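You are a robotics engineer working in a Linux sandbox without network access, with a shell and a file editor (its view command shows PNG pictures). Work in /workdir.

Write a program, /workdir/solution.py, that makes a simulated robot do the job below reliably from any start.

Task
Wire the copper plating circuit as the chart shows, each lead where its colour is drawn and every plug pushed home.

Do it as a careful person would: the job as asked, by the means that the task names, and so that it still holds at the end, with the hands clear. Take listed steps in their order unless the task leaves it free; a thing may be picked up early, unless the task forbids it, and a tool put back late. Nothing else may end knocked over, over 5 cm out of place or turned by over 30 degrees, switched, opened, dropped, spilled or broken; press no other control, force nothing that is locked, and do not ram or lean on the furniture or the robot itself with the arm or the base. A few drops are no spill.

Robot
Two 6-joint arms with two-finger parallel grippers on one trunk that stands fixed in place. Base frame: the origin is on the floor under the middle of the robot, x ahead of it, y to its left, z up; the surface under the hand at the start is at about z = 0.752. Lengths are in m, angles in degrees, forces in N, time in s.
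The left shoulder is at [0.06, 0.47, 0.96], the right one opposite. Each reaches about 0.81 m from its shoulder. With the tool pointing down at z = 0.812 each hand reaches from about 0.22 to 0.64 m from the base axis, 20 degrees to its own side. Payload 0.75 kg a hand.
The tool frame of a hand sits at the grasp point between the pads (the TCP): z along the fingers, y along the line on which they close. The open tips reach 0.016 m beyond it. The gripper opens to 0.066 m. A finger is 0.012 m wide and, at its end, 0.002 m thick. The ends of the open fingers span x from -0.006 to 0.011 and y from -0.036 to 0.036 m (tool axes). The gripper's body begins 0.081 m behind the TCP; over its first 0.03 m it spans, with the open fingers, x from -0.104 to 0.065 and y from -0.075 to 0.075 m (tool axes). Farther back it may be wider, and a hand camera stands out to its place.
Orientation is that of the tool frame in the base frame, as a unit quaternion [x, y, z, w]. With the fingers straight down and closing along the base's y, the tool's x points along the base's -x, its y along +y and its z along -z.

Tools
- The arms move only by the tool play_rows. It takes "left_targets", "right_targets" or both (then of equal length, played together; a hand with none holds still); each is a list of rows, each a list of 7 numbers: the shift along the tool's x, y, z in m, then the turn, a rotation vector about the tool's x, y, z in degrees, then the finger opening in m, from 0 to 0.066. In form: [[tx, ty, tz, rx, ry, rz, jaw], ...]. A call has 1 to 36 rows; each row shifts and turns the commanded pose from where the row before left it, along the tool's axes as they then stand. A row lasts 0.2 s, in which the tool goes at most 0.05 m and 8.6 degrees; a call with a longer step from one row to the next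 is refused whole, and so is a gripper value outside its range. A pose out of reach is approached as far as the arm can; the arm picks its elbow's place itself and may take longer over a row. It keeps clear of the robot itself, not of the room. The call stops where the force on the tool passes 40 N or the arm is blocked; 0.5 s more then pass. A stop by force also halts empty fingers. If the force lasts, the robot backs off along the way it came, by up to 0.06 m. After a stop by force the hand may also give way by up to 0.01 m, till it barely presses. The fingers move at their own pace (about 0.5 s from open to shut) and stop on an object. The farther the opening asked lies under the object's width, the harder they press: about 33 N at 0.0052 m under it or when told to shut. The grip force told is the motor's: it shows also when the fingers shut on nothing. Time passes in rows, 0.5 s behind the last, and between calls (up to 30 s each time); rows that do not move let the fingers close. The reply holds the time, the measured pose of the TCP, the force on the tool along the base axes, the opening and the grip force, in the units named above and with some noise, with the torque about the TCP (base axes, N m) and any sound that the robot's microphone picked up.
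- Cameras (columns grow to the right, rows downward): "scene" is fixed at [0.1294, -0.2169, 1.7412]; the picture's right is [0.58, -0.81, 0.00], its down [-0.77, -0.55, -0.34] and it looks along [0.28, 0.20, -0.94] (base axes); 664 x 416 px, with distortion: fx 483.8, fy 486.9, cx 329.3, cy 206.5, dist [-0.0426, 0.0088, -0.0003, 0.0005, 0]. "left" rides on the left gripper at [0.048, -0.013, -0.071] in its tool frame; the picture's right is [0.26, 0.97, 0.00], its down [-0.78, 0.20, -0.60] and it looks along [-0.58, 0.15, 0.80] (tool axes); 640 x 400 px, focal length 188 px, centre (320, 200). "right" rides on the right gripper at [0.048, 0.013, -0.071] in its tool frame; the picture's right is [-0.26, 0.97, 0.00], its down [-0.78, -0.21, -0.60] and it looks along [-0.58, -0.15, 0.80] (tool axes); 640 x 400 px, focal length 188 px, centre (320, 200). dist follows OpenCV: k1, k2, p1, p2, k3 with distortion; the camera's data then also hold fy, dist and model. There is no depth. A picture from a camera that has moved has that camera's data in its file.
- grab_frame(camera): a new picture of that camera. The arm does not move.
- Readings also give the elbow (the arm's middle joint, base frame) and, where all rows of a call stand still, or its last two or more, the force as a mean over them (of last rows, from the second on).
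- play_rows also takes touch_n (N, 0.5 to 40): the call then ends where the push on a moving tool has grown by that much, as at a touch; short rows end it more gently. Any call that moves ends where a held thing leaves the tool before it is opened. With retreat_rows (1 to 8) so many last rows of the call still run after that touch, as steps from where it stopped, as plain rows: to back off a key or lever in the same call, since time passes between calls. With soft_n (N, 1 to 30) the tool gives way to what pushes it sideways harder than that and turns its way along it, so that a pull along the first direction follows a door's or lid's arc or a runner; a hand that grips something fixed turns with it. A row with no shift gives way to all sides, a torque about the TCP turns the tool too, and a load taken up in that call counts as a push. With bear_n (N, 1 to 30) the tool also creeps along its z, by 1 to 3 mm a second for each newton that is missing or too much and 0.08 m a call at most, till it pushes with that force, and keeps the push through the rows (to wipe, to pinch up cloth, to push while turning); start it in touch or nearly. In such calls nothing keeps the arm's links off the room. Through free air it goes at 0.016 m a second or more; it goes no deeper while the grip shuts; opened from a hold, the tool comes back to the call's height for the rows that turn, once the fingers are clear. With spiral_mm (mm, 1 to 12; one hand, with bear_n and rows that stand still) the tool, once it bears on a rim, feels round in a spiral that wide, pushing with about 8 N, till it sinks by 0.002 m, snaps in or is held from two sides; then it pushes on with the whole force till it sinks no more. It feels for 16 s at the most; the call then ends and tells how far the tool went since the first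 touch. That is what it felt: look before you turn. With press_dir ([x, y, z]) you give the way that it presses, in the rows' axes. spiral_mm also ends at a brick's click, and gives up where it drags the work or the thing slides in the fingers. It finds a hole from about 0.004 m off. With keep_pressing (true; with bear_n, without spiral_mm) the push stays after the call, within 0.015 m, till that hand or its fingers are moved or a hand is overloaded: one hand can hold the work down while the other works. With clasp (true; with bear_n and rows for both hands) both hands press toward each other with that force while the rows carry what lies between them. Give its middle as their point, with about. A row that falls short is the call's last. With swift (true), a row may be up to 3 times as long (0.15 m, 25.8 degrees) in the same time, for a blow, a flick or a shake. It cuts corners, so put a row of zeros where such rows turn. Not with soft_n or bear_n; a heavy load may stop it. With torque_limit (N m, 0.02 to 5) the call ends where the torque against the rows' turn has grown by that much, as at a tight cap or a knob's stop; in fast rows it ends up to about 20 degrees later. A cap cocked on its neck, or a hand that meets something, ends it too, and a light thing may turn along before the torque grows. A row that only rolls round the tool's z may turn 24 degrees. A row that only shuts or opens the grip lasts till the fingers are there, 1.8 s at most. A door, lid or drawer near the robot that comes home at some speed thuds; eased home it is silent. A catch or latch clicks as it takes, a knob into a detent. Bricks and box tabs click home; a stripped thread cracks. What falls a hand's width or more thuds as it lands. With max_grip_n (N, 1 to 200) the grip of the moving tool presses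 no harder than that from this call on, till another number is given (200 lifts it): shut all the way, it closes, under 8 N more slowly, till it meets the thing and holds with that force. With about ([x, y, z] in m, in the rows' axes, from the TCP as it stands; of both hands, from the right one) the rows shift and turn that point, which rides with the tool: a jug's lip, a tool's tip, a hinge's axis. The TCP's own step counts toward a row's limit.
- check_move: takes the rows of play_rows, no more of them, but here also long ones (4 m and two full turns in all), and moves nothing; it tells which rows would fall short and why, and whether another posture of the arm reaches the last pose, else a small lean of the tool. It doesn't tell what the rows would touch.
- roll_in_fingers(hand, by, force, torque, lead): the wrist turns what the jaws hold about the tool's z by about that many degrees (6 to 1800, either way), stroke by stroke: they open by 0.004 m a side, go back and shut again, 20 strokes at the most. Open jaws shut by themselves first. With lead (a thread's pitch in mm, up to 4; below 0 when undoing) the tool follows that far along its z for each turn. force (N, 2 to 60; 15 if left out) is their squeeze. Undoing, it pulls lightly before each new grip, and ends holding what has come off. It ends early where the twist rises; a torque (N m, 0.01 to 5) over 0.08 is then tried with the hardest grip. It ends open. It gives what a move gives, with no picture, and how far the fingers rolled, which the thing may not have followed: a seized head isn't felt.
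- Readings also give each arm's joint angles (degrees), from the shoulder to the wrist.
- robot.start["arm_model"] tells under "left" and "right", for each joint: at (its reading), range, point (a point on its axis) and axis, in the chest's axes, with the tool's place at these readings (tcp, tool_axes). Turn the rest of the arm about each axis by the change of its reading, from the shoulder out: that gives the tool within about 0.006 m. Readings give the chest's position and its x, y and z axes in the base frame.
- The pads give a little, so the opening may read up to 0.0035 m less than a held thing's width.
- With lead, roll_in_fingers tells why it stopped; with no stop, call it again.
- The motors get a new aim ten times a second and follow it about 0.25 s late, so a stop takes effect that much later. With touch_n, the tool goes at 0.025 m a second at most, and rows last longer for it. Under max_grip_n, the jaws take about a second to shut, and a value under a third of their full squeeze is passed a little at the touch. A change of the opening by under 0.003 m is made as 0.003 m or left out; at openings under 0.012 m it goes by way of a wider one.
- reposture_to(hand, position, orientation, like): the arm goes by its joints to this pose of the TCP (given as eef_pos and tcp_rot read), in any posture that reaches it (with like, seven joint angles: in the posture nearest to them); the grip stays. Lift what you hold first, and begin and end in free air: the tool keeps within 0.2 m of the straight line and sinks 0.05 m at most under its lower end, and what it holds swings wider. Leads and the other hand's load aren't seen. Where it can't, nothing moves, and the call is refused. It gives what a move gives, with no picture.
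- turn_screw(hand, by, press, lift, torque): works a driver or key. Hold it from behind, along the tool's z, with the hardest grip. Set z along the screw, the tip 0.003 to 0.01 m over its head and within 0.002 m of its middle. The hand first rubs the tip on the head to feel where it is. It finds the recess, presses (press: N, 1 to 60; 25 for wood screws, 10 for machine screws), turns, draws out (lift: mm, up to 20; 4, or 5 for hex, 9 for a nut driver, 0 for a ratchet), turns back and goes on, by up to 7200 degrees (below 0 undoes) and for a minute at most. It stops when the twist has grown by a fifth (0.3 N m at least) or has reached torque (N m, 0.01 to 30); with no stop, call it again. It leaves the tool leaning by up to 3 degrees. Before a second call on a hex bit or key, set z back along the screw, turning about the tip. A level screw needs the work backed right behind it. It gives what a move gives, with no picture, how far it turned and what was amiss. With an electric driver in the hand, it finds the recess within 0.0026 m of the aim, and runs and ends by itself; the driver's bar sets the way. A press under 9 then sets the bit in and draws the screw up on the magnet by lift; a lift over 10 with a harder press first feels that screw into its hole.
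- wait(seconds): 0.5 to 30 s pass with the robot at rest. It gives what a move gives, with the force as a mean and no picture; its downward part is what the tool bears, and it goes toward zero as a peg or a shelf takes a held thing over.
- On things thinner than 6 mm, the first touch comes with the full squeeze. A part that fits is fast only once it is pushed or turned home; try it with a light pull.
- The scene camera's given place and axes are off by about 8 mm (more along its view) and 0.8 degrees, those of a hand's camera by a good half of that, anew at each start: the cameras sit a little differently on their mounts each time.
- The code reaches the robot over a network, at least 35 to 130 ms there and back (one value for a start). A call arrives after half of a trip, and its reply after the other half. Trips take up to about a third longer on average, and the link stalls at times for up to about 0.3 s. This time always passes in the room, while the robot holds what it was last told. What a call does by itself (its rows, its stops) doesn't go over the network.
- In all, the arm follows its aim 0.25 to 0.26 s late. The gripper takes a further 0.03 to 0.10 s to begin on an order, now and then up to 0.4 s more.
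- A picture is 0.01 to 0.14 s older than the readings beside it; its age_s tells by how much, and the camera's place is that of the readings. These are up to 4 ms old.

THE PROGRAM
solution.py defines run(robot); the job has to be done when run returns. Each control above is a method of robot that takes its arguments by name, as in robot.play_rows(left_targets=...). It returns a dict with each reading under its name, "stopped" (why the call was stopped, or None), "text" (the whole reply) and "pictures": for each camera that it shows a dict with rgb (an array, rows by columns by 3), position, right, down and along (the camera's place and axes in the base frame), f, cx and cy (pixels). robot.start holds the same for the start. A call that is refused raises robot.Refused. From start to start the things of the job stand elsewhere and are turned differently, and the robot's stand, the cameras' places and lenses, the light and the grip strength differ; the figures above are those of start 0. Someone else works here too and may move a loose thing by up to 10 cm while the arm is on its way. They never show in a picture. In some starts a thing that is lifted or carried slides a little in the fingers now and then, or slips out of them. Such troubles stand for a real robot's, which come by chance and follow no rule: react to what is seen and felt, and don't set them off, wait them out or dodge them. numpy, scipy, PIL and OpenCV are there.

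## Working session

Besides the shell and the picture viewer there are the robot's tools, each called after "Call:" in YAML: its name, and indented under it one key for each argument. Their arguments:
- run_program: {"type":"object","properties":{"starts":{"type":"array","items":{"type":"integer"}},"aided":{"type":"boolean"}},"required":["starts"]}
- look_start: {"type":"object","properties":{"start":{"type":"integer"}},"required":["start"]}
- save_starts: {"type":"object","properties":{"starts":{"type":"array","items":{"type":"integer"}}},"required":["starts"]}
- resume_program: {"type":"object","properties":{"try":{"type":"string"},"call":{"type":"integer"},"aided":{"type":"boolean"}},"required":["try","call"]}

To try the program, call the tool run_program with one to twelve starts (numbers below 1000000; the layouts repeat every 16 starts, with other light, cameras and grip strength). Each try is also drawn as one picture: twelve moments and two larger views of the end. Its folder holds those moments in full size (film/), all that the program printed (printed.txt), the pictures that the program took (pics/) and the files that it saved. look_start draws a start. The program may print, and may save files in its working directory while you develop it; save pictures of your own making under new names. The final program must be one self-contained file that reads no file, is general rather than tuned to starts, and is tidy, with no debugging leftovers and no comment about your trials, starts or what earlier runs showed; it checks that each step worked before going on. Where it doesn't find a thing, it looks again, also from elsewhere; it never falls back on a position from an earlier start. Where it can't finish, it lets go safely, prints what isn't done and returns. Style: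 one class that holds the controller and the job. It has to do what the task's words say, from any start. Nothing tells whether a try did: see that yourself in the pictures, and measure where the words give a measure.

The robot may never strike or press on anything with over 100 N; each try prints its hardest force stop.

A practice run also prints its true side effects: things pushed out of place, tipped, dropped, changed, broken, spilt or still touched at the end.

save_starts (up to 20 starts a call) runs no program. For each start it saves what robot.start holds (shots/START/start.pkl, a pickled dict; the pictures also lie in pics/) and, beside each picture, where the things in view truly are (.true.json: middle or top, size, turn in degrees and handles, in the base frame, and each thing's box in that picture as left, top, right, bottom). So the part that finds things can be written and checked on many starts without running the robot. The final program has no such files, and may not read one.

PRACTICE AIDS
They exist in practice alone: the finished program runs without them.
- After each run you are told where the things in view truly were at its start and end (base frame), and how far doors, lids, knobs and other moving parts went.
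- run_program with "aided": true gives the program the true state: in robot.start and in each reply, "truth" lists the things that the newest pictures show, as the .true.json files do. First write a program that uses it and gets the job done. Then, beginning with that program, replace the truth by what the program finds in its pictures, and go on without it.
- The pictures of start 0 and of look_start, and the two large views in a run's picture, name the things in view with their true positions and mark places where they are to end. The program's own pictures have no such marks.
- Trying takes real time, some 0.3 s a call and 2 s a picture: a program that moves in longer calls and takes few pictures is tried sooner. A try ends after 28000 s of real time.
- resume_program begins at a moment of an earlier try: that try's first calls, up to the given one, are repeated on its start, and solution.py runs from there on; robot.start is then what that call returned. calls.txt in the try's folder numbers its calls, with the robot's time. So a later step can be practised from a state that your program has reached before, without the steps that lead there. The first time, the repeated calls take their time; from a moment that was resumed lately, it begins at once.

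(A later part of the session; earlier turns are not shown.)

```bash
cd /workdir; cat dev/src/e_job.py | head -520
```

```text
# ---------------------------------------------------------------- the robot and the job

BOARD_GUESS = np.array([0.44, 0.0, 0.74])
# Spread of the unknowns of an arm: the board's pose, then each joint's offset and its change with the joint's angle.
MODEL_SPREAD = np.r_[0.03, 0.035, 0.008, 0.012, 0.012, 0.04, [2.5] * 6, [0.012] * 6]
VIEW_SPREAD = np.array([1.5 * MM] * 3 + [0.005] * 3)
# By how much friction keeps each joint behind its command when it goes up and when it goes down.
LAG_RISING = np.array([-0.15, -0.7, -0.4, -0.2, -0.15, -0.2])
LAG_FALLING = np.array([0.15, 1.8, 0.4, 0.2, 0.25, 0.2])
# Degrees by which each joint gives per newton metre.
COMPLIANCE = np.array([0.2, 0.25, 0.2, 0.55, 0.33, 0.6])
TRAVEL_HEIGHT, HANGING_HEIGHT = 0.2, 0.52
# By how much a socket seems farther from the camera than it is, beside a held plug of each colour.
FAR_SIGHT = dict(red=1.9 * MM, yellow=1.3 * MM, blue=1.9 * MM, black=0.7 * MM)
# From where the left hand looks for plugs, and mirrored the right one: x, y, z and the tool's pitch.
LOOKOUTS = ((-0.02, 0.26, 0.17, -20), (0.03, 0.3, 0.17, -5), (-0.1, 0.34, 0.15, -20), (-0.04, 0.08, 0.22, -10),
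            (0.06, 0.1, 0.22, 0), (-0.13, 0.1, 0.2, -15))


class Wiring:
    def __init__(self, robot):
        self.robot, self.reading = robot, robot.start
        self.arms = [SimpleNamespace(hand=hand, command=self.read_tool(hand), jaw=WIDE, mount=nominal_mount(hand),
                                     board=pose(np.eye(3), BOARD_GUESS), errors=np.zeros(18), covariance=np.eye(18),
                                     held=None, survey=None) for hand in SIDE]
        self.leads = [SimpleNamespace(colour=colour, sockets=sockets, seen=None, misses=[], troubles=0, astray=False,
                                      stopover=None) for colour, sockets in CHART.items()]
        self.standing, self.home, self.stuck = set(), set(), set()
        self.pushes = dict.fromkeys(SOCKETS, 0)
        self.errors = (RuntimeError, ValueError, IndexError, robot.Refused)

    # ---- where the arms truly are

    def read_tool(self, hand):
        return pose(Rotation.from_quat(self.reading[hand + '_tcp_rot']).as_matrix(), self.reading[hand + '_eef_pos'])

    def joints(self, arm):
        return inverse(arm.hand, self.read_tool(arm.hand))

    def width(self, arm):
        return self.reading[arm.hand + '_gripper_width']

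    @staticmethod
    def calibration(arm, q, errors):
        """The board's pose in the base frame, and what has to be added to the joint readings q."""
        errors, s = errors * MODEL_SPREAD, SIDE[arm.hand]
        return arm.board @ twist(errors[:6]), errors[6:12] + errors[12:] * (q - [-45 * s, 25, 90, 0, 70, -45 * s])

    def tool_at(self, arm, q, errors=None):
        board, offsets = self.calibration(arm, q, arm.errors if errors is None else errors)
        return inv(board) @ forward(arm.hand, q + offsets)

    def tool(self, arm):
        return self.tool_at(arm, self.joints(arm))

    def joints_for(self, arm, tool):
        q = inverse(arm.hand, self.calibration(arm, np.zeros(6), arm.errors)[0] @ tool)
        return q - self.calibration(arm, q, arm.errors)[1]

    def predict_camera(self, arm):
        """The camera's pose by the arm's model, its slopes over the model's unknowns, and its covariance."""
        q = self.joints(arm)
        camera = self.tool_at(arm, q) @ arm.mount
        slopes = np.stack([untwist(inv(camera) @ self.tool_at(arm, q, arm.errors + step) @ arm.mount) * 1e3
                           for step in np.eye(18) * 1e-3], 1)
        return camera, slopes, slopes @ arm.covariance @ slopes.T + np.diag(VIEW_SPREAD ** 2)

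    def place_view(self, arm, view, learn=True):
        """Gives a view its camera pose; where it shows the board, the arm's model learns from it."""
        view.camera, slopes, covariance = self.predict_camera(arm)
        fit = fit_board(view, view.camera, np.linalg.cholesky(covariance))
        view.fit, view.anchored = fit, fit is not None and fit.quality > 0.24 + 0.02 * min(fit.surprise, 6) - 0.05 * view.glare and fit.surprise < 30
        if view.anchored:
            view.camera = view.camera @ twist(fit.twist)
            if learn:
                gain = arm.covariance @ slopes.T @ inv(covariance)
                arm.errors = arm.errors + gain @ fit.twist
                arm.covariance = arm.covariance - gain @ (covariance - fit.covariance) @ gain.T
        view.light = table_colour(view)
        return view

    def look(self, arm):
        view = make_view(self.robot.grab_frame(camera=arm.hand)['pictures'][arm.hand])
        mask_fingers(view, arm.mount, self.width(arm))
        return self.place_view(arm, view)

    def find_board(self, arm, picture):
        """Finds the camera's mount and the board in a picture, with nothing known of them; tells whether it did."""
        view = make_view(picture)
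        arm.mount, _, quality = fit_mount(view, arm.hand, self.width(arm))
        mask_fingers(view, arm.mount, self.width(arm))
        scores = {}
        for y in np.arange(-0.24, 0.17, 0.08):
            arm.board = pose(np.eye(3), BOARD_GUESS + [0, y, 0])
            if self.place_view(arm, view, learn=False).anchored and view.fit.quality > 0.35:
                scores[y] = view.fit.score
        arm.board = pose(np.eye(3), BOARD_GUESS + [0, max(scores, key=scores.get, default=0), 0])
        self.note('board', arm.hand, quality, scores)
        return bool(scores) and quality > 0.45 and self.place_view(arm, view).anchored

    # ---- moving

    def play(self, arm, commands, **options):
        """Sends the arm through commanded poses in the base frame."""
        for first in range(0, len(commands), 36):
            part = [arm.command, *commands[first:first + 36]]
            steps = [untwist(inv(before) @ after) for before, after in zip(part, part[1:])]
            rows = [[*map(float, step[:3]), *map(float, np.degrees(step[3:])), float(arm.jaw)] for step in steps]
            self.reading = self.robot.play_rows(**{arm.hand + '_targets': rows}, **options)
            arm.command = part[-1]
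            if arm.held and 'snap' in self.reading['text']:
                self.home.add(min(arm.held.lead.sockets, key=lambda name: norm(SOCKETS[name] - self.tip(arm))))
            if self.reading['stopped'] or 'out of reach' in self.reading['text']:
                why = self.reading['stopped'] or 'out of reach'
                self.start_afresh(arm)
                raise RuntimeError(f'the {arm.hand} arm was stopped: {why}')

    def start_afresh(self, arm):
        """After a move that fell short, makes the commanded pose the measured one."""
        arm.command, reading = self.read_tool(arm.hand), self.reading
        if 'commanded pose is now the measured one' not in reading['text']:
            self.reading = self.robot.reposture_to(
                hand=arm.hand, position=reading[arm.hand + '_eef_pos'], orientation=reading[arm.hand + '_tcp_rot'],
                like=reading[arm.hand + '_joint angles'])

    def play_joints(self, arm, path, rest=0):
        commands = [arm.command]
        for q in path:
            last, step = commands[-1], untwist(inv(commands[-1]) @ forward(arm.hand, q))
            count = int(max(norm(step[:3]) / 0.045, np.degrees(norm(step[3:])) / 8.2)) + 1
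            commands += [last @ twist(step * (i + 1) / count) for i in range(count)]
        self.play(arm, commands[1:] + commands[-1:] * rest)

    def move(self, arm, *tools, speed=0.16, rest=0):
        """Moves the true tool through poses along straight lines, leading each joint by its friction."""
        q = self.joints(arm)
        here, path = self.tool_at(arm, q), [q]
        for tool in tools:
            start, end = path[-1], self.joints_for(arm, tool)
            count = int(max(norm(tool[:3, 3] - here[:3, 3]) / (0.2 * speed), np.abs(end - start).max() / 5.5)) + 1
            for share in (np.arange(count) + 1) / count:
                turned = self.tool_at(arm, start + (end - start) * share)[:3, :3]
                path.append(self.joints_for(arm, pose(turned, here[:3, 3] + (tool[:3, 3] - here[:3, 3]) * share)))
            here = tool
        lag, led = np.clip(q - inverse(arm.hand, arm.command), LAG_RISING - 0.4, LAG_FALLING + 0.4), []
        for before, after in zip(path, path[1:]):
            change = after - before
            full = np.where(change > 0, np.minimum(lag, LAG_RISING), np.maximum(lag, LAG_FALLING))
            lag = lag + (full - lag) * np.minimum(np.abs(change) / 0.25, 1)
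            led.append(after - lag)
        self.play_joints(arm, led, rest)

    def settle(self, arm, tool, tolerance, tries=3):
        for _ in range(tries):
            if norm((self.tool(arm) - tool)[:2, 3]) > tolerance:
                self.move(arm, tool, rest=1)

    def relax(self, arm):
        """Takes the load off the hand where it stands."""
        self.play_joints(arm, [self.joints(arm) - (LAG_RISING + LAG_FALLING) / 2], rest=1)

    def set_jaw(self, arm, width, force=200):
        arm.jaw = width
        self.play(arm, [arm.command] * 4, max_grip_n=force)

    def travel(self, arm, goal, height=TRAVEL_HEIGHT):
        """Swings the arm by its joints to a pose, climbing steeply to a safe height in between."""
        start, first, last = self.tool(arm), self.joints(arm), self.joints_for(arm, goal)
        count = int(np.abs(last - first).max() / 5) + 2
        tools = []
        for share in np.arange(1, count) / count:
            q = first + (last - first) * share
            here = self.tool_at(arm, q)[:3, 3]
            floor = min(height, *(end[2, 3] + 2 * norm(here[:2] - end[:2, 3]) for end in (start, goal)))
            while self.tool_at(arm, q)[2, 3] < floor:
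                q[1] -= 0.3
            tools.append(self.tool_at(arm, q))
        self.move(arm, *tools, goal, rest=1)

    def park(self, arm):
        goal = pose(pointing(0, 0), [-0.1, 0.36 * SIDE[arm.hand], 0.28])
        if norm(self.tool(arm)[:3, 3] - goal[:3, 3]) > 0.02:
            self.travel(arm, goal)

    def take_turn(self, arm):
        for other in self.arms:
            if other is not arm:
                self.park(other)

    # ---- planning

    def comfort(self, arm, tool, jaw, push=0, but=None):
        """How well a pose, the way down to it and a push from there suit an arm: below zero if they do not."""
        margin = min(joint_margin(self.joints_for(arm, shifted(tool, z * UP))) for z in (0, 0.06)) - 2 - 5 * push
        if margin < 0:
            return margin
        points = hand_points(arm.hand, jaw)
        room = clearance(apply(tool, points), self.standing - {but}) - 4 * MM
        trunk = (apply(forward(arm.hand, self.joints_for(arm, tool)), points)[:, ::2] - TRUNK).max(1).min()
        low, *others = sorted(np.minimum([margin / 12, room / (8 * MM), (trunk - 0.008 - 0.01 * push) / 0.025], 1))
        return low if low < 0 else low + 0.15 * sum(others)

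    def plan_pick(self, arm, plug):
        """The cost of the best lean with which the arm can take a lying plug, and that lean; or None."""
        return next((pick for pick in LEANS if self.comfort(arm, grasp(plug.frame, *pick[1]), PICK_JAW) >= 0), None)

    def plan_socket(self, arm, grip, name, near=None):
        """The best heading of the hand for a plug in a socket, within 15 degrees of `near` if given; or None."""
        scores = {yaw: self.comfort(arm, upright_frame(SOCKETS[name], yaw) @ inv(grip), RELEASE_JAW, 1, name)
                  for yaw in range(-70, 71, 5) if near is None or abs(yaw - near) <= 15}
        return max((yaw for yaw in scores if scores[yaw] >= 0), key=lambda yaw: scores[yaw] - abs(yaw) / 200, default=None)

    def reaches(self, arm, name, angle=BEST_ANGLE + 3):
        return self.plan_socket(arm, grip_frame(angle), name) is not None

    def distance(self, arm, name):
        return norm(apply(arm.board, SOCKETS[name]) - shoulder(arm.hand))

    def plan_rest(self, arm):
        """A bare place on the table, near to where the held plug lay, from which it can be taken with the best grip."""
        side, taken = SIDE[arm.hand], arm.held.lead.seen
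        spots = np.mgrid[-0.16:0.041:0.02, 0.21:0.371:0.02, -20:61:10].reshape(3, -1).T * [1, side, side]
        frames = [plug_frame(np.array([x, y, RADIUS]), turn('z', yaw) @ [-1, 0, 0]) for x, y, yaw in spots]
        cost = (norm(spots[:, :2] - taken.place[:2], axis=1) + 0.3 * MM * np.abs(spots[:, 2] - 15 * side)
                + 2 * clutter(arm.survey, plug_mask(arm.survey, taken), frames, (-55, 20), 24))
        for height, frame in ((height, frames[i]) for height in (0, 0.03) for i in np.argsort(cost)):
            if (self.comfort(arm, grasp(frame, BEST_ANGLE), CLOSE_JAW) > 0.6
                    and self.comfort(arm, shifted(frame, height * UP) @ inv(arm.held.frame), PICK_JAW) >= 0):
                return shifted(frame, height * UP)
        raise RuntimeError('there is no place to lay the plug down')

    def plan_landing(self, arm):
        """A bare place beside the board for the plug at the other end of the held lead."""
        side = SIDE[arm.hand]
        spots = np.mgrid[-0.11:0.011:0.01, 0.22:0.341:0.01, :1].reshape(3, -1).T * [1, side, 0]
        covered = clutter(arm.survey, lead_mask(arm.survey, arm.held.lead.colour),
                          [plug_frame(spot, np.array([-1.0, 0, 0])) for spot in spots], (-60, 30), 32)
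        return spots[(norm(spots - [-0.07, 0.25 * side, 0], axis=1) + 1.5 * covered).argmin()]

    def easy_pose(self, arm, place):
        """The steepest tool pose at a place high up that leaves the joints some room."""
        tools = [pose(pointing(-yaw * SIDE[arm.hand], pitch), place) for pitch in range(30, 81, 5) for yaw in (10, 25, 40)]
        return max(tools, key=lambda tool: min(joint_margin(self.joints_for(arm, tool)), 15))

    # ---- finding and picking up

    def look_out(self, arm, x, y, z, pitch):
        self.take_turn(arm)
        arm.jaw, tool = WIDE, pose(pointing(0, pitch), [x, y * SIDE[arm.hand], z])
        while self.joints_for(arm, tool)[2] < JOINT_LOW[2] + 15:
            tool = shifted(tool, [-0.01, 0.01 * SIDE[arm.hand], 0])
        self.travel(arm, tool)
        view = self.look(arm)
        if y > 0.2:
            arm.survey = view
        return view

    def find_plug(self, lead, names):
        """Finds the handiest loose plug of a lead; gives an arm that can take it to one of these sockets, or None.

        The lead counts as astray unless its other plug is seen to lie well clear of the board.
        """
        arms = sorted(self.arms, key=lambda arm: -SIDE[arm.hand] * lead.seen.place[1] if lead.seen else 0)
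        takers = [arm for arm in arms if any(self.reaches(arm, name) for name in names)]
        for arm, lookout in [(arm, lookout) for arm in arms for lookout in LOOKOUTS]:
            view, choices = self.look_out(arm, *lookout), []
            plugs = find_plugs(view, lead.colour)
            for plug in plugs:
                misses = sum(norm(plug.place - place) < 0.02 for place in lead.misses)
                crowd = clutter(view, plug_mask(view, plug), [plug.frame], (-30, 0), 16)[0]
                self.note('seen', plug, misses, '%.2f' % crowd)
                cost = 400 * crowd + 40 * misses + 200 * abs(plug.place[1])
                choices += [(cost + pick[0] + 100 * (taker is not arm), taker, plug)
                            for taker in takers if misses < 2 and (pick := self.plan_pick(taker, plug))]
            if choices:
                _, taker, lead.seen = min(choices, key=lambda choice: choice[0])
                lead.astray |= all(plug is lead.seen or abs(plug.place[1]) < 0.225 for plug in plugs)
                return taker
        return None

    def sight(self, arm, colour, frame):
        """The lying plug that is at this frame or has moved a little along its cord, or None."""
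        view = self.look(arm)
        plugs = [fit_lying(view, colour, frame[:3, 3], frame[:3, 0]), *find_plugs(view, colour)]
        self.note('hover', *plugs)
        moves = [norm(apply(inv(frame), plug.place) * [0.5, 1, 1]) for plug in plugs]
        scores = [(plug.likeness + plug.quality - 20 * move, plug) for plug, move in zip(plugs, moves)
                  if plug.sure and move < 0.018 and plug.axis @ frame[:3, 0] > 0.7]
        return max(scores, key=lambda score: score[0])[1] if scores else None

    def pick_up(self, arm, lead):
        plug, arm.jaw = lead.seen, PICK_JAW
        self.take_turn(arm)
        for height in (0.07, 0.025):
            _, lean = self.plan_pick(arm, plug) or (None, None)
            if lean is None:
                raise RuntimeError('there is no room to take the plug')
            self.note('lean', lean)
            self.travel(arm, shifted(grasp(plug.frame, *lean), height * UP), 0.12)
            plug = self.sight(arm, lead.colour, plug.frame)
            if plug is None:
                raise RuntimeError('the plug is not where it was')
        arm.jaw, tool = CLOSE_JAW, grasp(plug.frame, *lean)
        self.move(arm, shifted(tool, 14 * MM * UP), speed=0.05, rest=2)
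        self.settle(arm, shifted(tool, 14 * MM * UP), 2 * MM)
        self.move(arm, shifted(tool, 6 * MM * UP), speed=0.05, rest=1)
        self.move(arm, tool, speed=0.05, rest=1)
        self.take(arm, lead, plug.frame, *lean)

    def take(self, arm, lead, frame, *lean):
        """Grips and lifts the plug that lies between the fingers, following it first if its cord has shifted it."""
        plug = self.sight(arm, lead.colour, frame)
        if plug and norm(plug.place - frame[:3, 3]) > 4 * MM:
            frame = plug.frame
            if self.comfort(arm, grasp(frame, *lean), CLOSE_JAW) > -0.3:
                self.move(arm, grasp(frame, *lean), speed=0.05, rest=1)
        self.grip(arm, lead, frame)
        self.move(arm, shifted(self.tool(arm), 0.06 * UP), rest=1)
        self.measure_grip(arm)

    def holds(self, arm):
        return abs(self.width(arm) - HELD_WIDTH) < MM

    def grip(self, arm, lead, frame):
        """Shuts the fingers on a plug, which they centre and line up."""
        frame = inv(self.tool(arm)) @ frame
        self.note('aside', frame[1, 3:])
        self.set_jaw(arm, 0)
        if not self.holds(arm):
            raise RuntimeError('the fingers did not get the plug')
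        frame = plug_frame(frame[:3, 3] * [1, 0, 1], unit(frame[:3, 0] * [1, 0, 1]), SIDEWAYS)
        arm.held = SimpleNamespace(lead=lead, frame=frame, views=[], socket=None)
        self.note('expected', arm.held)

    def measure_grip(self, arm):
        """Looks where the plug sits in the fingers; tells whether it has slid."""
        if not self.holds(arm):
            raise RuntimeError('the plug has slipped out')
        held, colour, scene = arm.held, arm.held.lead.colour, self.look(arm)
        view = SimpleNamespace(**{**vars(scene), 'camera': arm.mount, 'free': np.ones_like(scene.free)})
        mask_fingers(view, arm.mount, self.width(arm), margin=0)
        held.views.append(view)
        kept = fit_held(held.views, colour, held.frame)
        fresh = max((fit_held([view], colour, frame) for frame in slid_frames(view, colour, held.frame)),
                    key=lambda plug: plug.quality)
        slid = fresh.quality > kept.quality + (0.08 if held.views[1:] else 0.04) and norm((fresh.place - kept.place)[:2]) > MM
        plug, held.views = (fresh, [view]) if slid else (kept, held.views)
        held.frame, held.quality, held.scene = plug_frame(plug.place, plug.axis, SIDEWAYS), plug.quality, scene
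        near = [lead.colour for lead in self.leads if lead is held.lead or self.standing & set(lead.sockets)]
        held.snagged = cord_at_pin(scene, scene.camera @ inv(arm.mount) @ held.frame, near, self.standing)
        self.note('held', held, 'SLID' if slid else '', '%.2f %.2f' % (kept.quality, fresh.quality), 'CORD' * held.snagged)
        if plug.quality < 0.25:
            raise RuntimeError('the plug is not to be seen in the fingers')
        return slid

    def lower(self, arm, frame):
        """Brings the held plug down onto the table."""
        tool = frame @ inv(arm.held.frame)
        self.travel(arm, shifted(tool, 0.05 * UP), 0.07 if self.tool(arm)[2, 3] < 0.1 else TRAVEL_HEIGHT)
        self.move(arm, tool, speed=0.06, rest=1)

    def mend_grip(self, arm):
        """Lays the plug down, leans the hand to the best angle with the fingers just clear of it, and takes it again."""
        lead, frame = arm.held.lead, self.plan_rest(arm)
        self.lower(arm, frame)
        arm.held = None
        self.set_jaw(arm, CLOSE_JAW - 2 * MM)
        self.move(arm, grasp(frame, BEST_ANGLE), rest=1)
        self.take(arm, lead, frame, BEST_ANGLE)

    def suit_grip(self, arm, names):
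        """Mends the grip till it suits the first of these sockets, else another one; gives that socket."""
        for mends in range(4):
            if mends:
                self.mend_grip(arm)
            frame = arm.held.frame
            grips = [frame] if mends else [frame, pivoted(frame, 3)]
            for name in names if mends else names[:1]:
                if (grip_angle(frame) < MOST_ANGLE + 2 * mends and is_firm(frame, (1 + mends) * MM)
                        and all(self.plan_socket(arm, grip, name) is not None for grip in grips)):
                    return name
        raise RuntimeError('no grip on the plug suits its socket')

    def hang_out(self, arm):
        """Lifts the held plug till its lead hangs clear of all else, and lays the other plug beside the board."""
        side, spot = SIDE[arm.hand], self.plan_landing(arm)
        self.note('landing', spot)
        x, y, _ = self.tool(arm)[:3, 3]
        self.move(arm, *(self.easy_pose(arm, place) for place in (
            [x / 2, (y + 0.26 * side) / 2, 0.27], [0.03, 0.26 * side, 0.4], [0.01, 0.26 * side, HANGING_HEIGHT])), rest=2)
        spot = spot - 0.05 * unit(self.easy_pose(arm, spot + HANGING_HEIGHT * UP)[:3, 2] * [1, 1, 0])
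        self.move(arm, self.easy_pose(arm, spot + HANGING_HEIGHT * UP), speed=0.08, rest=8)
        self.move(arm, *(self.easy_pose(arm, spot + [ahead, 0, z])
                         for ahead, z in ((0, 0.45), (0.02, 0.4), (0.08, 0.34), (0.13, 0.27))), speed=0.08)
        arm.held.lead.astray, arm.held.lead.misses = False, []

    def regrip(self, lead, names, angles):
        """Takes hold of the plug that stands in the first of these sockets, with an arm that reaches them all."""
        arms = sorted(self.arms, key=lambda arm: sum(self.distance(arm, name) for name in names))
        for arm, angle in [(arm, angle) for angle in angles for arm in arms]:
            if all(self.reaches(arm, name, angle) for name in names):
                break
        else:
            raise RuntimeError('no arm reaches ' + ' and '.join(names))
        self.take_turn(arm)
        name, grip = names[0], grip_frame(angle)
        arm.jaw, yaw = PICK_JAW, self.plan_socket(arm, grip, name)
        tool = upright_frame(SOCKETS[name] + 8 * MM * UP, yaw) @ inv(grip)
        for back, up in ((0.04, 0.04), (0.03, 0.005)):
            self.travel(arm, shifted(tool, up * UP - back * tool[:3, 2]))
            plug = fit_standing(self.look(arm), lead.colour, SOCKETS[name])
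            self.note('standing', plug)
        if not plug.sure:
            self.vacate(name)
            lead.astray = True
            raise RuntimeError(f'the plug is no longer in {name}')
        tool = upright_frame(plug.place, yaw) @ inv(grip)
        self.move(arm, tool, speed=0.05, rest=1)
        self.settle(arm, tool, 1.5 * MM)
        self.grip(arm, lead, plug.frame)
        arm.held.socket = name
        return arm

    def vacate(self, name):
        self.standing.discard(name)
        self.home.discard(name)

    def unplug(self, lead, names):
        """Draws the plug out of the first of these sockets, with an arm that reaches them all."""
        arm = self.regrip(lead, names, (52, 45))
        name, top = names[0], SOCKETS[names[0]][2]
        self.home.discard(name)
        if self.tip(arm)[2] < top - 11 * MM:
            self.rock(arm, name, -1, top - 8 * MM)
        self.move(arm, shifted(self.tool(arm), (top + 0.035 - self.tip(arm)[2]) * UP), speed=0.04, rest=1)
        if self.tip(arm)[2] < top:
            raise RuntimeError(f'the plug did not come out of {name}')
        self.measure_grip(arm)
        self.vacate(name)
        arm.held.socket = None
        return arm

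    # ---- plugging in

    def tip(self, arm):
        return apply(self.tool(arm) @ arm.held.frame, [PIN, 0, 0])

    def over(self, arm, tip, yaw):
        """The tool pose that holds the plug upright with its tip at a point."""
        return upright_frame(tip + PIN * UP, yaw) @ inv(arm.held.frame)

    def bear_down(self, arm, line, stride, sunk, sway=0, way=1):
        """One step of a push (way 1) or pull (way -1) along the vertical through a tool pose; gives how far it went.

        The command follows the hand by what it went in the step before and spends the rest of the stride on force.
        With a sway, a rotation vector, the plug is also tilted about its pin.
        """
        q, tool, point = self.joints(arm), self.tool(arm), apply(arm.held.frame, [PIN, 0, 0])
        level = shifted(line, (tool[2, 3] - line[2, 3]) * UP)
        pivot = pose(np.eye(3), apply(level, point) + 5 * MM * UP)
        level = pivot @ twist(np.r_[0, 0, 0, np.ones(3) * sway]) @ inv(pivot) @ level
        aligned = self.joints_for(arm, level)
        sink = (self.joints_for(arm, shifted(level, -MM * UP)) - aligned) / MM
        lever = np.array([apply(forward(arm.hand, q + step) - forward(arm.hand, q), point)[2]
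                          for step in np.eye(6) * 0.01]) * 100
        bend = -COMPLIANCE * lever / (COMPLIANCE @ lever ** 2)
        self.play_joints(arm, [inverse(arm.hand, arm.command) + way * (sink * sunk + bend * (stride - sunk))
                               + (0.8 if np.any(sway) else 0.5) * (aligned - q)])
        self.note('press', self.tip(arm) - min(SOCKETS.values(), key=lambda p: norm(p - self.tip(arm))), np.degrees(untwist(self.tool(arm) @ inv(line))[3:]))
        return np.clip(way * (tool[2, 3] - self.tool(arm)[2, 3]), 0, 5 * MM)

    def load(self, arm):
        return self.reading[arm.hand + '_ft_force'][2]

    def press(self, arm, line, floor, force):
        """Pushes the plug straight down till its tip is at the floor or it rests with that force."""
        sunk = 0
        for _ in range(15):
            sunk = self.bear_down(arm, line, 3.5 * MM, sunk)
            if self.tip(arm)[2] < floor or (self.load(arm) > force and sunk < 0.5 * MM):
                return

    def rock(self, arm, name, way, level):
        """Works the plug down (way 1) or up its socket to a level or till it snaps in, rocking it where it binds."""
        line, sunk, rocks = self.tool(arm), 0, 0
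        while rocks < 18 and way * (self.tip(arm)[2] - level) > 0 and name not in self.home:
            force, binding = (min(15 + rocks, 25), 11) if way > 0 else (11, 5)
            sway = np.sin(2.1 * rocks) * line[:3, 1] + 0.6 * np.sin(1.2 * rocks) * np.cross(line[:3, 1], UP)
            sway *= np.radians(min(1.4 + 0.12 * rocks, 3) if way > 0 else 2.5)
            stride = np.clip(force - way * self.load(arm), -2, 4) * 1.5 * MM
            sunk = self.bear_down(arm, line, stride + sunk / 2, sunk, sway, way)
            rocks += rocks > 0 or way * self.load(arm) > binding

    def sight_hole(self, arm, socket, touching):
        """The place for the tip at which the last look at the held plug puts the hole.

        A picture tells distances badly, but a tip that touches is known to be in the plane of the socket.
        """
        view = arm.held.scene
        eye, hole = view.camera[:3, 3], find_rings(view, socket)
        tip = apply(view.camera @ inv(arm.mount) @ arm.held.frame, [PIN, 0, 0])
        if touching:
            tip = eye + (tip - eye) * (hole - eye)[2] / (tip - eye)[2]
        else:
            hole = eye + unit(hole - eye) * (norm(socket - eye) - FAR_SIGHT[arm.held.lead.colour])
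        self.note('sighted', touching, self.tip(arm) + hole - tip - socket)
        return np.r_[(self.tip(arm) + hole - tip)[:2], socket[2]]

    def find_hole(self, arm, socket, yaw):
        """Sets the tip down, each time where the hole is most likely to be, until it sinks in."""
        grid = np.mgrid[-5:5.1:0.5, -5:5.1:0.5, :1].reshape(3, -1).T * MM
        along = unit((self.tip(arm) - (self.tool(arm) @ arm.mount)[:3, 3]) * [1, 1, 0])
        prior = (1 + ((grid @ along / 1.6) ** 2 + (grid @ np.cross(along, UP)) ** 2) / MM ** 2) ** -2.5
        reach = np.exp(-0.5 * (norm(grid[:, None] - grid, axis=2) / (1.2 * MM)) ** 2)
        sightings, misses, rim = [self.sight_hole(arm, socket, False)], [], 0
        for _ in range(12):
            spots, likely = np.median(sightings[-3:], 0) + grid, prior
            for miss in misses[-8:]:
                likely = likely * (1 - 0.8 * np.exp(-(norm((spots - miss)[:, :2], axis=1) / (1.5 * MM)) ** 4))
```

```bash
cd /workdir; sed -n 520,730p dev/src/e_job.py; cat dev/dbg.py
```

```text
                likely = likely * (1 - 0.8 * np.exp(-(norm((spots - miss)[:, :2], axis=1) / (1.5 * MM)) ** 4))
            aim = spots[(reach @ likely).argmax()]
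            aim = aim + self.probe(misses)
            for heights in ((9, 6), (2,)):
                self.move(arm, *(self.over(arm, aim + height * MM * UP, yaw) for height in heights), speed=0.03)
            self.note('peck', aim - socket, self.tip(arm) - socket)
            self.press(arm, self.over(arm, aim, yaw), socket[2] - 4 * MM, 6.5)
            if -4 * MM < (self.tip(arm) - socket)[2] < rim - 1.3 * MM:
                self.press(arm, self.tool(arm), socket[2] - 4 * MM, 11)
            height = (self.tip(arm) - socket)[2]
            self.note('pecked', self.tip(arm) - socket)
            if height < -4 * MM:
                return
            rim += (height - rim) / 2
            arm.held.views = []
            try:
                slid = self.measure_grip(arm)
                sightings, misses = ([], []) if slid else (sightings[len(misses) == 0:], misses)
                sightings.append(self.sight_hole(arm, socket, abs((self.tip(arm) - socket)[2]) < 3.5 * MM))
                misses.append(self.tip(arm))
            finally:
                self.move(arm, shifted(self.tool(arm), 14 * MM * UP), speed=0.05, rest=1)
        raise RuntimeError('the pin did not find the hole')

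    def probe(self, misses):
        return 0

    def come_down(self, arm, name, beyond):
        """Brings the held plug close over a socket, coming down that far beyond it; gives the hand's heading."""
        arm.held.views, yaw = [], None
        for ahead, height in ((beyond, 45 * MM), (beyond, 24 * MM), (0, 12 * MM)):
            before, yaw = yaw, self.plan_socket(arm, arm.held.frame, name, yaw)
            if yaw is None:
                raise RuntimeError(f'the grip on the plug does not suit {name}')
            above = self.over(arm, SOCKETS[name] + height * UP, yaw)
            tool = shifted(above, turn('z', yaw) @ [ahead, 0, 0])
            tool = tool if self.comfort(arm, tool, HELD_WIDTH) >= 0 else above
            self.travel(arm, tool, TRAVEL_HEIGHT if before is None else 0)
            self.measure_grip(arm)
        return yaw

    def stand_in(self, arm, name):
        """Carries the held plug to a socket and gets its pin into the hole, from another side if a cord is in the way."""
        yaw = self.come_down(arm, name, (0, 0.03, -0.035, 0.03)[self.pushes[name] % 4])
        for beyond in (0.03, -0.035, 0):
            if arm.held.snagged:
                self.move(arm, shifted(self.tool(arm), 0.09 * UP))
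                yaw = self.come_down(arm, name, beyond)
        self.find_hole(arm, SOCKETS[name], yaw)
        arm.held.socket = name
        self.standing.add(name)

    def let_go(self, arm):
        """Leaves the plug where it is and draws the hand back."""
        self.relax(arm)
        self.set_jaw(arm, RELEASE_JAW)
        arm.held, tool = None, self.tool(arm)
        self.move(arm, shifted(tool, -0.035 * tool[:3, 2] + 0.01 * UP), speed=0.08, rest=1)

    def push_in(self, arm, name, fully=True):
        """Pushes the plug down its socket, lets go and looks whether it is home.

        A plug that stays proud after it has snapped in, or after several pushes, is stuck on something such as a cord.
        """
        colour, depth = arm.held.lead.colour, 2 * PIN if fully and is_firm(arm.held.frame) else 7 * MM
        self.rock(arm, name, 1, SOCKETS[name][2] - depth)
        self.let_go(arm)
        plug = fit_standing(self.look(arm), colour, SOCKETS[name])
        self.note('standing', name in self.home, plug)
        self.pushes[name] += depth > PIN
        if plug.sure and plug.gap < 1.5 * MM:
            self.home.add(name)
        elif plug.sure and plug.gap > 2.7 * MM and self.pushes[name] < 4 and (name in self.home or self.pushes[name] > 1):
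            self.home.discard(name)
            self.stuck.add(name)

    # ---- the job

    def fetch(self, lead, empty):
        """Gets hold of a plug for an empty socket. A plug that cannot be got is fished out by the lead's other end."""
        placed = [name for name in lead.sockets if name in self.standing]
        arm = None if placed and lead.troubles >= 3 else self.find_plug(lead, empty)
        if arm:
            lead.misses.append(lead.seen.place)
            self.pick_up(arm, lead)
            lead.misses.pop()
        elif placed:
            lead.troubles, lead.astray = 0, True
            arm = self.unplug(lead, placed + empty)
        else:
            lead.misses = []
            raise RuntimeError('no plug was found within reach')
        return arm

    def next_step(self, lead):
        """Gets one of a lead's plugs a step nearer to home.

        The first plug goes to the socket that is farther from its arm. Where that is too far, it stops over in the
        nearer one, and the other arm takes it on from there.
        """
        empty = [name for name in lead.sockets if name not in self.standing]
        loose = [name for name in lead.sockets if name in self.standing - self.home]
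        if lead.stopover in loose and empty and lead.troubles < 2:
            arm, name = self.unplug(lead, loose + empty), empty[0]
            lead.stopover = None
        elif loose and loose[0] in self.stuck:
            self.stuck.remove(loose[0])
            arm, name = self.unplug(lead, loose[:1]), loose[0]
            self.move(arm, shifted(self.tool(arm), 0.07 * UP))
        elif loose:
            return self.push_in(self.regrip(lead, loose[:1], (40, 47, 54)), loose[0])
        else:
            arm = self.fetch(lead, empty)
            empty = sorted(set(lead.sockets) - self.standing, key=lambda name: -self.distance(arm, name))
            name = self.suit_grip(arm, [name for name in empty if self.reaches(arm, name)])
            others = [other.colour for other in self.leads if other is not lead and not set(other.sockets) <= self.home]
            if len(empty) == 2 and (lead.astray or touching(arm.survey, lead.colour, others) > 45):
                self.hang_out(arm)
            lead.stopover = name if name != empty[0] else None
        self.stand_in(arm, name)
        self.push_in(arm, name, fully=name != lead.stopover)

    def put_back(self, arm):
        if arm.held and not self.holds(arm):
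            arm.held.lead.astray = True
        elif arm.held and not arm.held.socket:
            self.move(arm, shifted(self.tool(arm), 0.03 * UP), speed=0.05)
            self.lower(arm, shifted(self.plan_rest(arm), 2 * MM * UP))

    def draw_back(self, arm):
        if arm.jaw < RELEASE_JAW:
            self.let_go(arm)
        if self.tool(arm)[2, 3] < 0.12:
            self.move(arm, shifted(self.tool(arm), 0.04 * UP), speed=0.08)

    def attempt(self, step, subject, name):
        """Takes a step; tells whether it worked, and prints why if it did not."""
        try:
            step(subject)
            return True
        except self.errors as trouble:
            print(f'{name}: {trouble}')
            return False

    def wire_lead(self, lead):
        """Works on a lead till it is done or troublesome. After a trouble, a carried plug goes back onto the table."""
        failures = 0
        for _ in range(9):
            if set(lead.sockets) <= self.home or failures > 3:
                return
            if self.attempt(self.next_step, lead, f'{lead.colour} lead'):
                lead.troubles = 0
            else:
                lead.troubles, failures = lead.troubles + 1, failures + 1
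                for arm in self.arms:
                    for step in (self.put_back, self.draw_back):
                        self.attempt(step, arm, f'{arm.hand} arm')

    def get_bearings(self, arm):
        picture = self.robot.start['pictures'][arm.hand]
        for x, y in ((-0.1, 0.05), (-0.1, -0.1), (-0.02, 0.15), (-0.15, 0.1), (-0.02, -0.05)):
            if self.find_board(arm, picture):
                return
            self.take_turn(arm)
            self.travel(arm, pose(pointing(0, 0), [x, y * SIDE[arm.hand], 0.28]))
            picture = self.robot.grab_frame(camera=arm.hand)['pictures'][arm.hand]
        raise RuntimeError('the board was not found')

    def survey(self, arm):
        view = self.look_out(arm, *LOOKOUTS[0])
        for lead in self.leads:
            lead.seen = next(iter(find_plugs(view, lead.colour)), lead.seen)

    def inspect(self, arm):
        """Looks over the board; a plug that does not seem to be home loses that mark."""
        self.take_turn(arm)
        arm.jaw = WIDE
        self.travel(arm, pose(pointing(0, 30), [-0.15, 0.08 * SIDE[arm.hand], 0.18]), 0.25)
        view = self.look(arm)
        for lead in self.leads:
            for name in set(lead.sockets) & self.home:
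                plug = fit_standing(view, lead.colour, SOCKETS[name])
                self.note('inspect', name, plug)
                if view.anchored and plug.shown > 0.95 and (plug.quality < 0.2 or (plug.sure and plug.gap > 4.5 * MM)):
                    self.home.discard(name)

    def start(self):
        return all(self.attempt(step, arm, f'{arm.hand} arm') for step in (self.get_bearings, self.survey)
                   for arm in self.arms[::-1])

    def wire(self):
        for _ in range(4 if self.start() else 0):
            for lead in self.leads:
                self.wire_lead(lead)
            for arm in self.arms[::-1]:
                self.attempt(self.inspect, arm, f'{arm.hand} arm')
            if self.home == set(SOCKETS):
                break
        for arm in self.arms:
            self.attempt(self.park, arm, f'{arm.hand} arm')
        missing = [name for name in SOCKETS if name not in self.home]
        print('Not done, no plug is home in: ' + ', '.join(missing) if missing else 'All eight plugs are home.')
import sys,pickle,time,glob; sys.path.insert(0,'/workdir/dev')
from job import *
np.set_printoptions(precision=1,suppress=True,linewidth=200)
def mm(v): return np.round(np.asarray(v)*1000,1)
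class Tap:
    def __init__(s,robot): s.r=robot;s.start=robot.start;s.Refused=robot.Refused;s.n=0;s.pic=None
    def __getattr__(s,name):
        def call(**kw):
            s.n+=1;o=getattr(s.r,name)(**kw)
            if name=='grab_frame': s.pic=o['pictures'][kw['camera']];s.truth=o.get('truth')
            return o
        return call
class Debug(Wiring):
    verbose=True;limit=900
    def __init__(s,robot):
        super().__init__(Tap(robot));s.views=[];s.hist=[]
    def note(s,*w):
        out=[]
        for x in w:
            if isinstance(x,SimpleNamespace) and hasattr(x,'place'): x=show(x)+(' gap %.1f'%(x.gap*1e3) if hasattr(x,'gap') else '')
            elif isinstance(x,SimpleNamespace):
                a=x.frame[:3,0];x='%s %s ang %.1f lean %.1f q %.2f'%(x.lead.colour,mm(x.frame[:3,3]),np.degrees(np.arctan2(a[0],a[2])),np.degrees(a[1]),getattr(x,'quality',0))
            elif isinstance(x,np.ndarray) and not(w[0]=='press' and x is w[-1]): x=mm(x)
            out.append(x)
        if w[0] in('press','peck'):
            h=s.hist[-1];r=h['r'];out+=['lag',h['q']-h['qc'],'F',r[h['hand']+'_ft_force'],r[h['hand']+'_gripper_width']]
        print('  *',*out)
    def attempt(s,step,*a):
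        def go(x):
            try: step(x)
            except (ValueError,IndexError): import traceback;print('Error',traceback.format_exc());raise
        return super().attempt(go,*a)
    def bear_down(s,*a,**k):
        v,s.verbose=s.verbose,False
        try: return super().bear_down(*a,**k)
        finally: s.verbose=v
    def next_step(s,colour):
        if s.robot.n>s.limit: raise KeyError('limit')
        s.checkpoint(colour.colour);return super().next_step(colour)
    probing=0
    def probe(s,misses):
        a=np.random.rand()*6.283;return (len(misses)==0)*s.probing*np.array([np.cos(a),np.sin(a),0])
    def checkpoint(s,name):
        print('CHECKPOINT',name,s.robot.n)
        pickle.dump({k:v for k,v in vars(s).items() if k not in('robot','views','hist','reading','errors') and not callable(v)},open('state_%d.pkl'%s.robot.n,'wb'))
    def play(s,arm,commands,**kw):
        err=None
        try: super().play(arm,commands,**kw)
        except RuntimeError as e: err=e
        ok=err is None;h=arm.hand;r=s.reading
        s.hist.append(dict(n=s.robot.n,hand=h,command=arm.command,q=s.joints(arm),qc=inverse(h,arm.command),tool=s.tool(arm),r={k:v for k,v in r.items() if k not in('pictures','truth')}))
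        extra=[l for l in r['text'].split('\n') if not l.startswith(('left_','right_','chest','clock')) and 'joints allow' not in l]
        if s.verbose or extra or not ok: print('#%d'%s.robot.n,h,len(commands),'t',r['clock'],'at',mm(s.tool(arm)[:3,3]),'lag',np.round(s.joints(arm)-inverse(h,arm.command),1),'F',r[h+'_ft_force'],'w',r[h+'_gripper_width'],r[h+'_finger_force'],kw or '',r['stopped'] or '',extra or '')
        if err: raise err
    def move(s,arm,*tools,**kw):
        ok=super().move(arm,*tools,**kw)
        if s.verbose>1: print('     miss',mm(s.tool(arm)[:3,3]-tools[-1][:3,3]),np.degrees(untwist(s.tool(arm)@inv(tools[-1]))[3:]),'q',np.round(s.joints(arm)))
        return ok
    def look(s,arm,*a,**k):
        v=super().look(arm,*a,**k);f=v.fit
        print('#%d'%s.robot.n,'look',len(s.views),arm.hand,v.anchored,f and 'q %.2f n %d s %.1f %s %s'%(f.quality,f.count,f.surprise,mm(f.twist[:3]),np.degrees(f.twist[3:])))
        v.index=len(s.views);v.tool=v.camera@inv(arm.mount)
        if s.robot.truth:
            B=s.calibration(arm,np.zeros(6),arm.errors)[0][:3,3];B=np.array([.4185 if B[0]<.443 else .4685,round(B[1]/.05)*.05,.74])
            near=[t for t in s.robot.truth if 'plug' in t['name'] and norm(np.array(t['centre'])-B-v.tool[:3,3])<.09]
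            print('       truth',' | '.join('%s %s yaw %d tilt %d'%(t['name'][:3],mm(np.array(t['centre'])-B),t['yaw']+90,t['tilt']) for t in near),'; tool pitch %.1f'%np.degrees(np.arccos(-v.tool[2,2])),
               ('held centre %s'%mm(apply(v.tool@arm.held.frame,[-.0115,0,0])) if arm.held else ''))
        s.views.append(dict(pic=s.robot.pic,truth=s.robot.truth,hand=arm.hand,camera=v.camera,mount=arm.mount,width=s.width(arm),call=s.robot.n,anchored=v.anchored,held=arm.held and dict(colour=arm.held.lead.colour,frame=arm.held.frame),standing=set(s.standing),model=s.tool(arm)))
        return v
    def save(s): pickle.dump(s.views,open('views.pkl','wb'));pickle.dump(s.hist,open('hist.pkl','wb'))
def restore(d):
    v=make_view(d['pic']);v.camera=d['camera'];v.tool=d['camera']@inv(d['mount']);mask_fingers(v,d['mount'],d['width']);v.light=table_colour(v);return v
def show(p):
    if not hasattr(p,'quality'): return str(p)
    return '%s %s yaw %.1f pitch %.1f q %.2f sh %.2f like %.2f'%(p.colour,mm(p.place),np.degrees(np.arctan2(-p.axis[1],-p.axis[0])),np.degrees(np.arcsin(p.axis[2])),p.quality,p.shown,getattr(p,'likeness',0))

def harness(robot,resume=None,go=None):
    import traceback,builtins
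    out=sys.stdout;sys.stdout=open('log.txt','w');c=Debug(robot);t=time.time()
    try:
        if resume:
            vars(c).update(pickle.load(open(glob.glob('/workdir/runs/%s/state_%d.pkl'%resume)[0],'rb')));c.robot.n=resume[1];c.start=lambda:True
        (go or Debug.wire)(c)
    except Exception as e: print(traceback.format_exc());out.write('CRASH '+repr(e)[:150])
    finally:
        vars(c).pop('start',None);c.save();sys.stdout.close();sys.stdout=out
        L=open('log.txt').read().split('\n')
        print(' home %d, calls %d, clock %.0f, real %.0f'%(len(c.home),c.robot.n,c.reading['clock'],time.time()-t),[l[:70] for l in L if ' lead: ' in l or ' arm: ' in l][:5])
def midway(c,run,call):
    """puts the controller into the state of holding a plug at a look of an earlier try"""
    d=[d for d in pickle.load(open('/workdir/runs/%s/views.pkl'%run,'rb')) if d['call']==call][0]
    H=[h for h in pickle.load(open('/workdir/runs/%s/hist.pkl'%run,'rb')) if h['n']<call]
    for a in c.arms: a.command=[h for h in H if h['hand']==a.hand][-1]['command']
    arm=[a for a in c.arms if a.hand==d['hand']][0];c.standing=set(d['standing']);c.home&=c.standing;c.robot.n=call;arm.jaw=0
    arm.held=SimpleNamespace(lead=[l for l in c.leads if l.colour==d['held']['colour']][0],frame=d['held']['frame'],views=[],socket=None)
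    return arm
```

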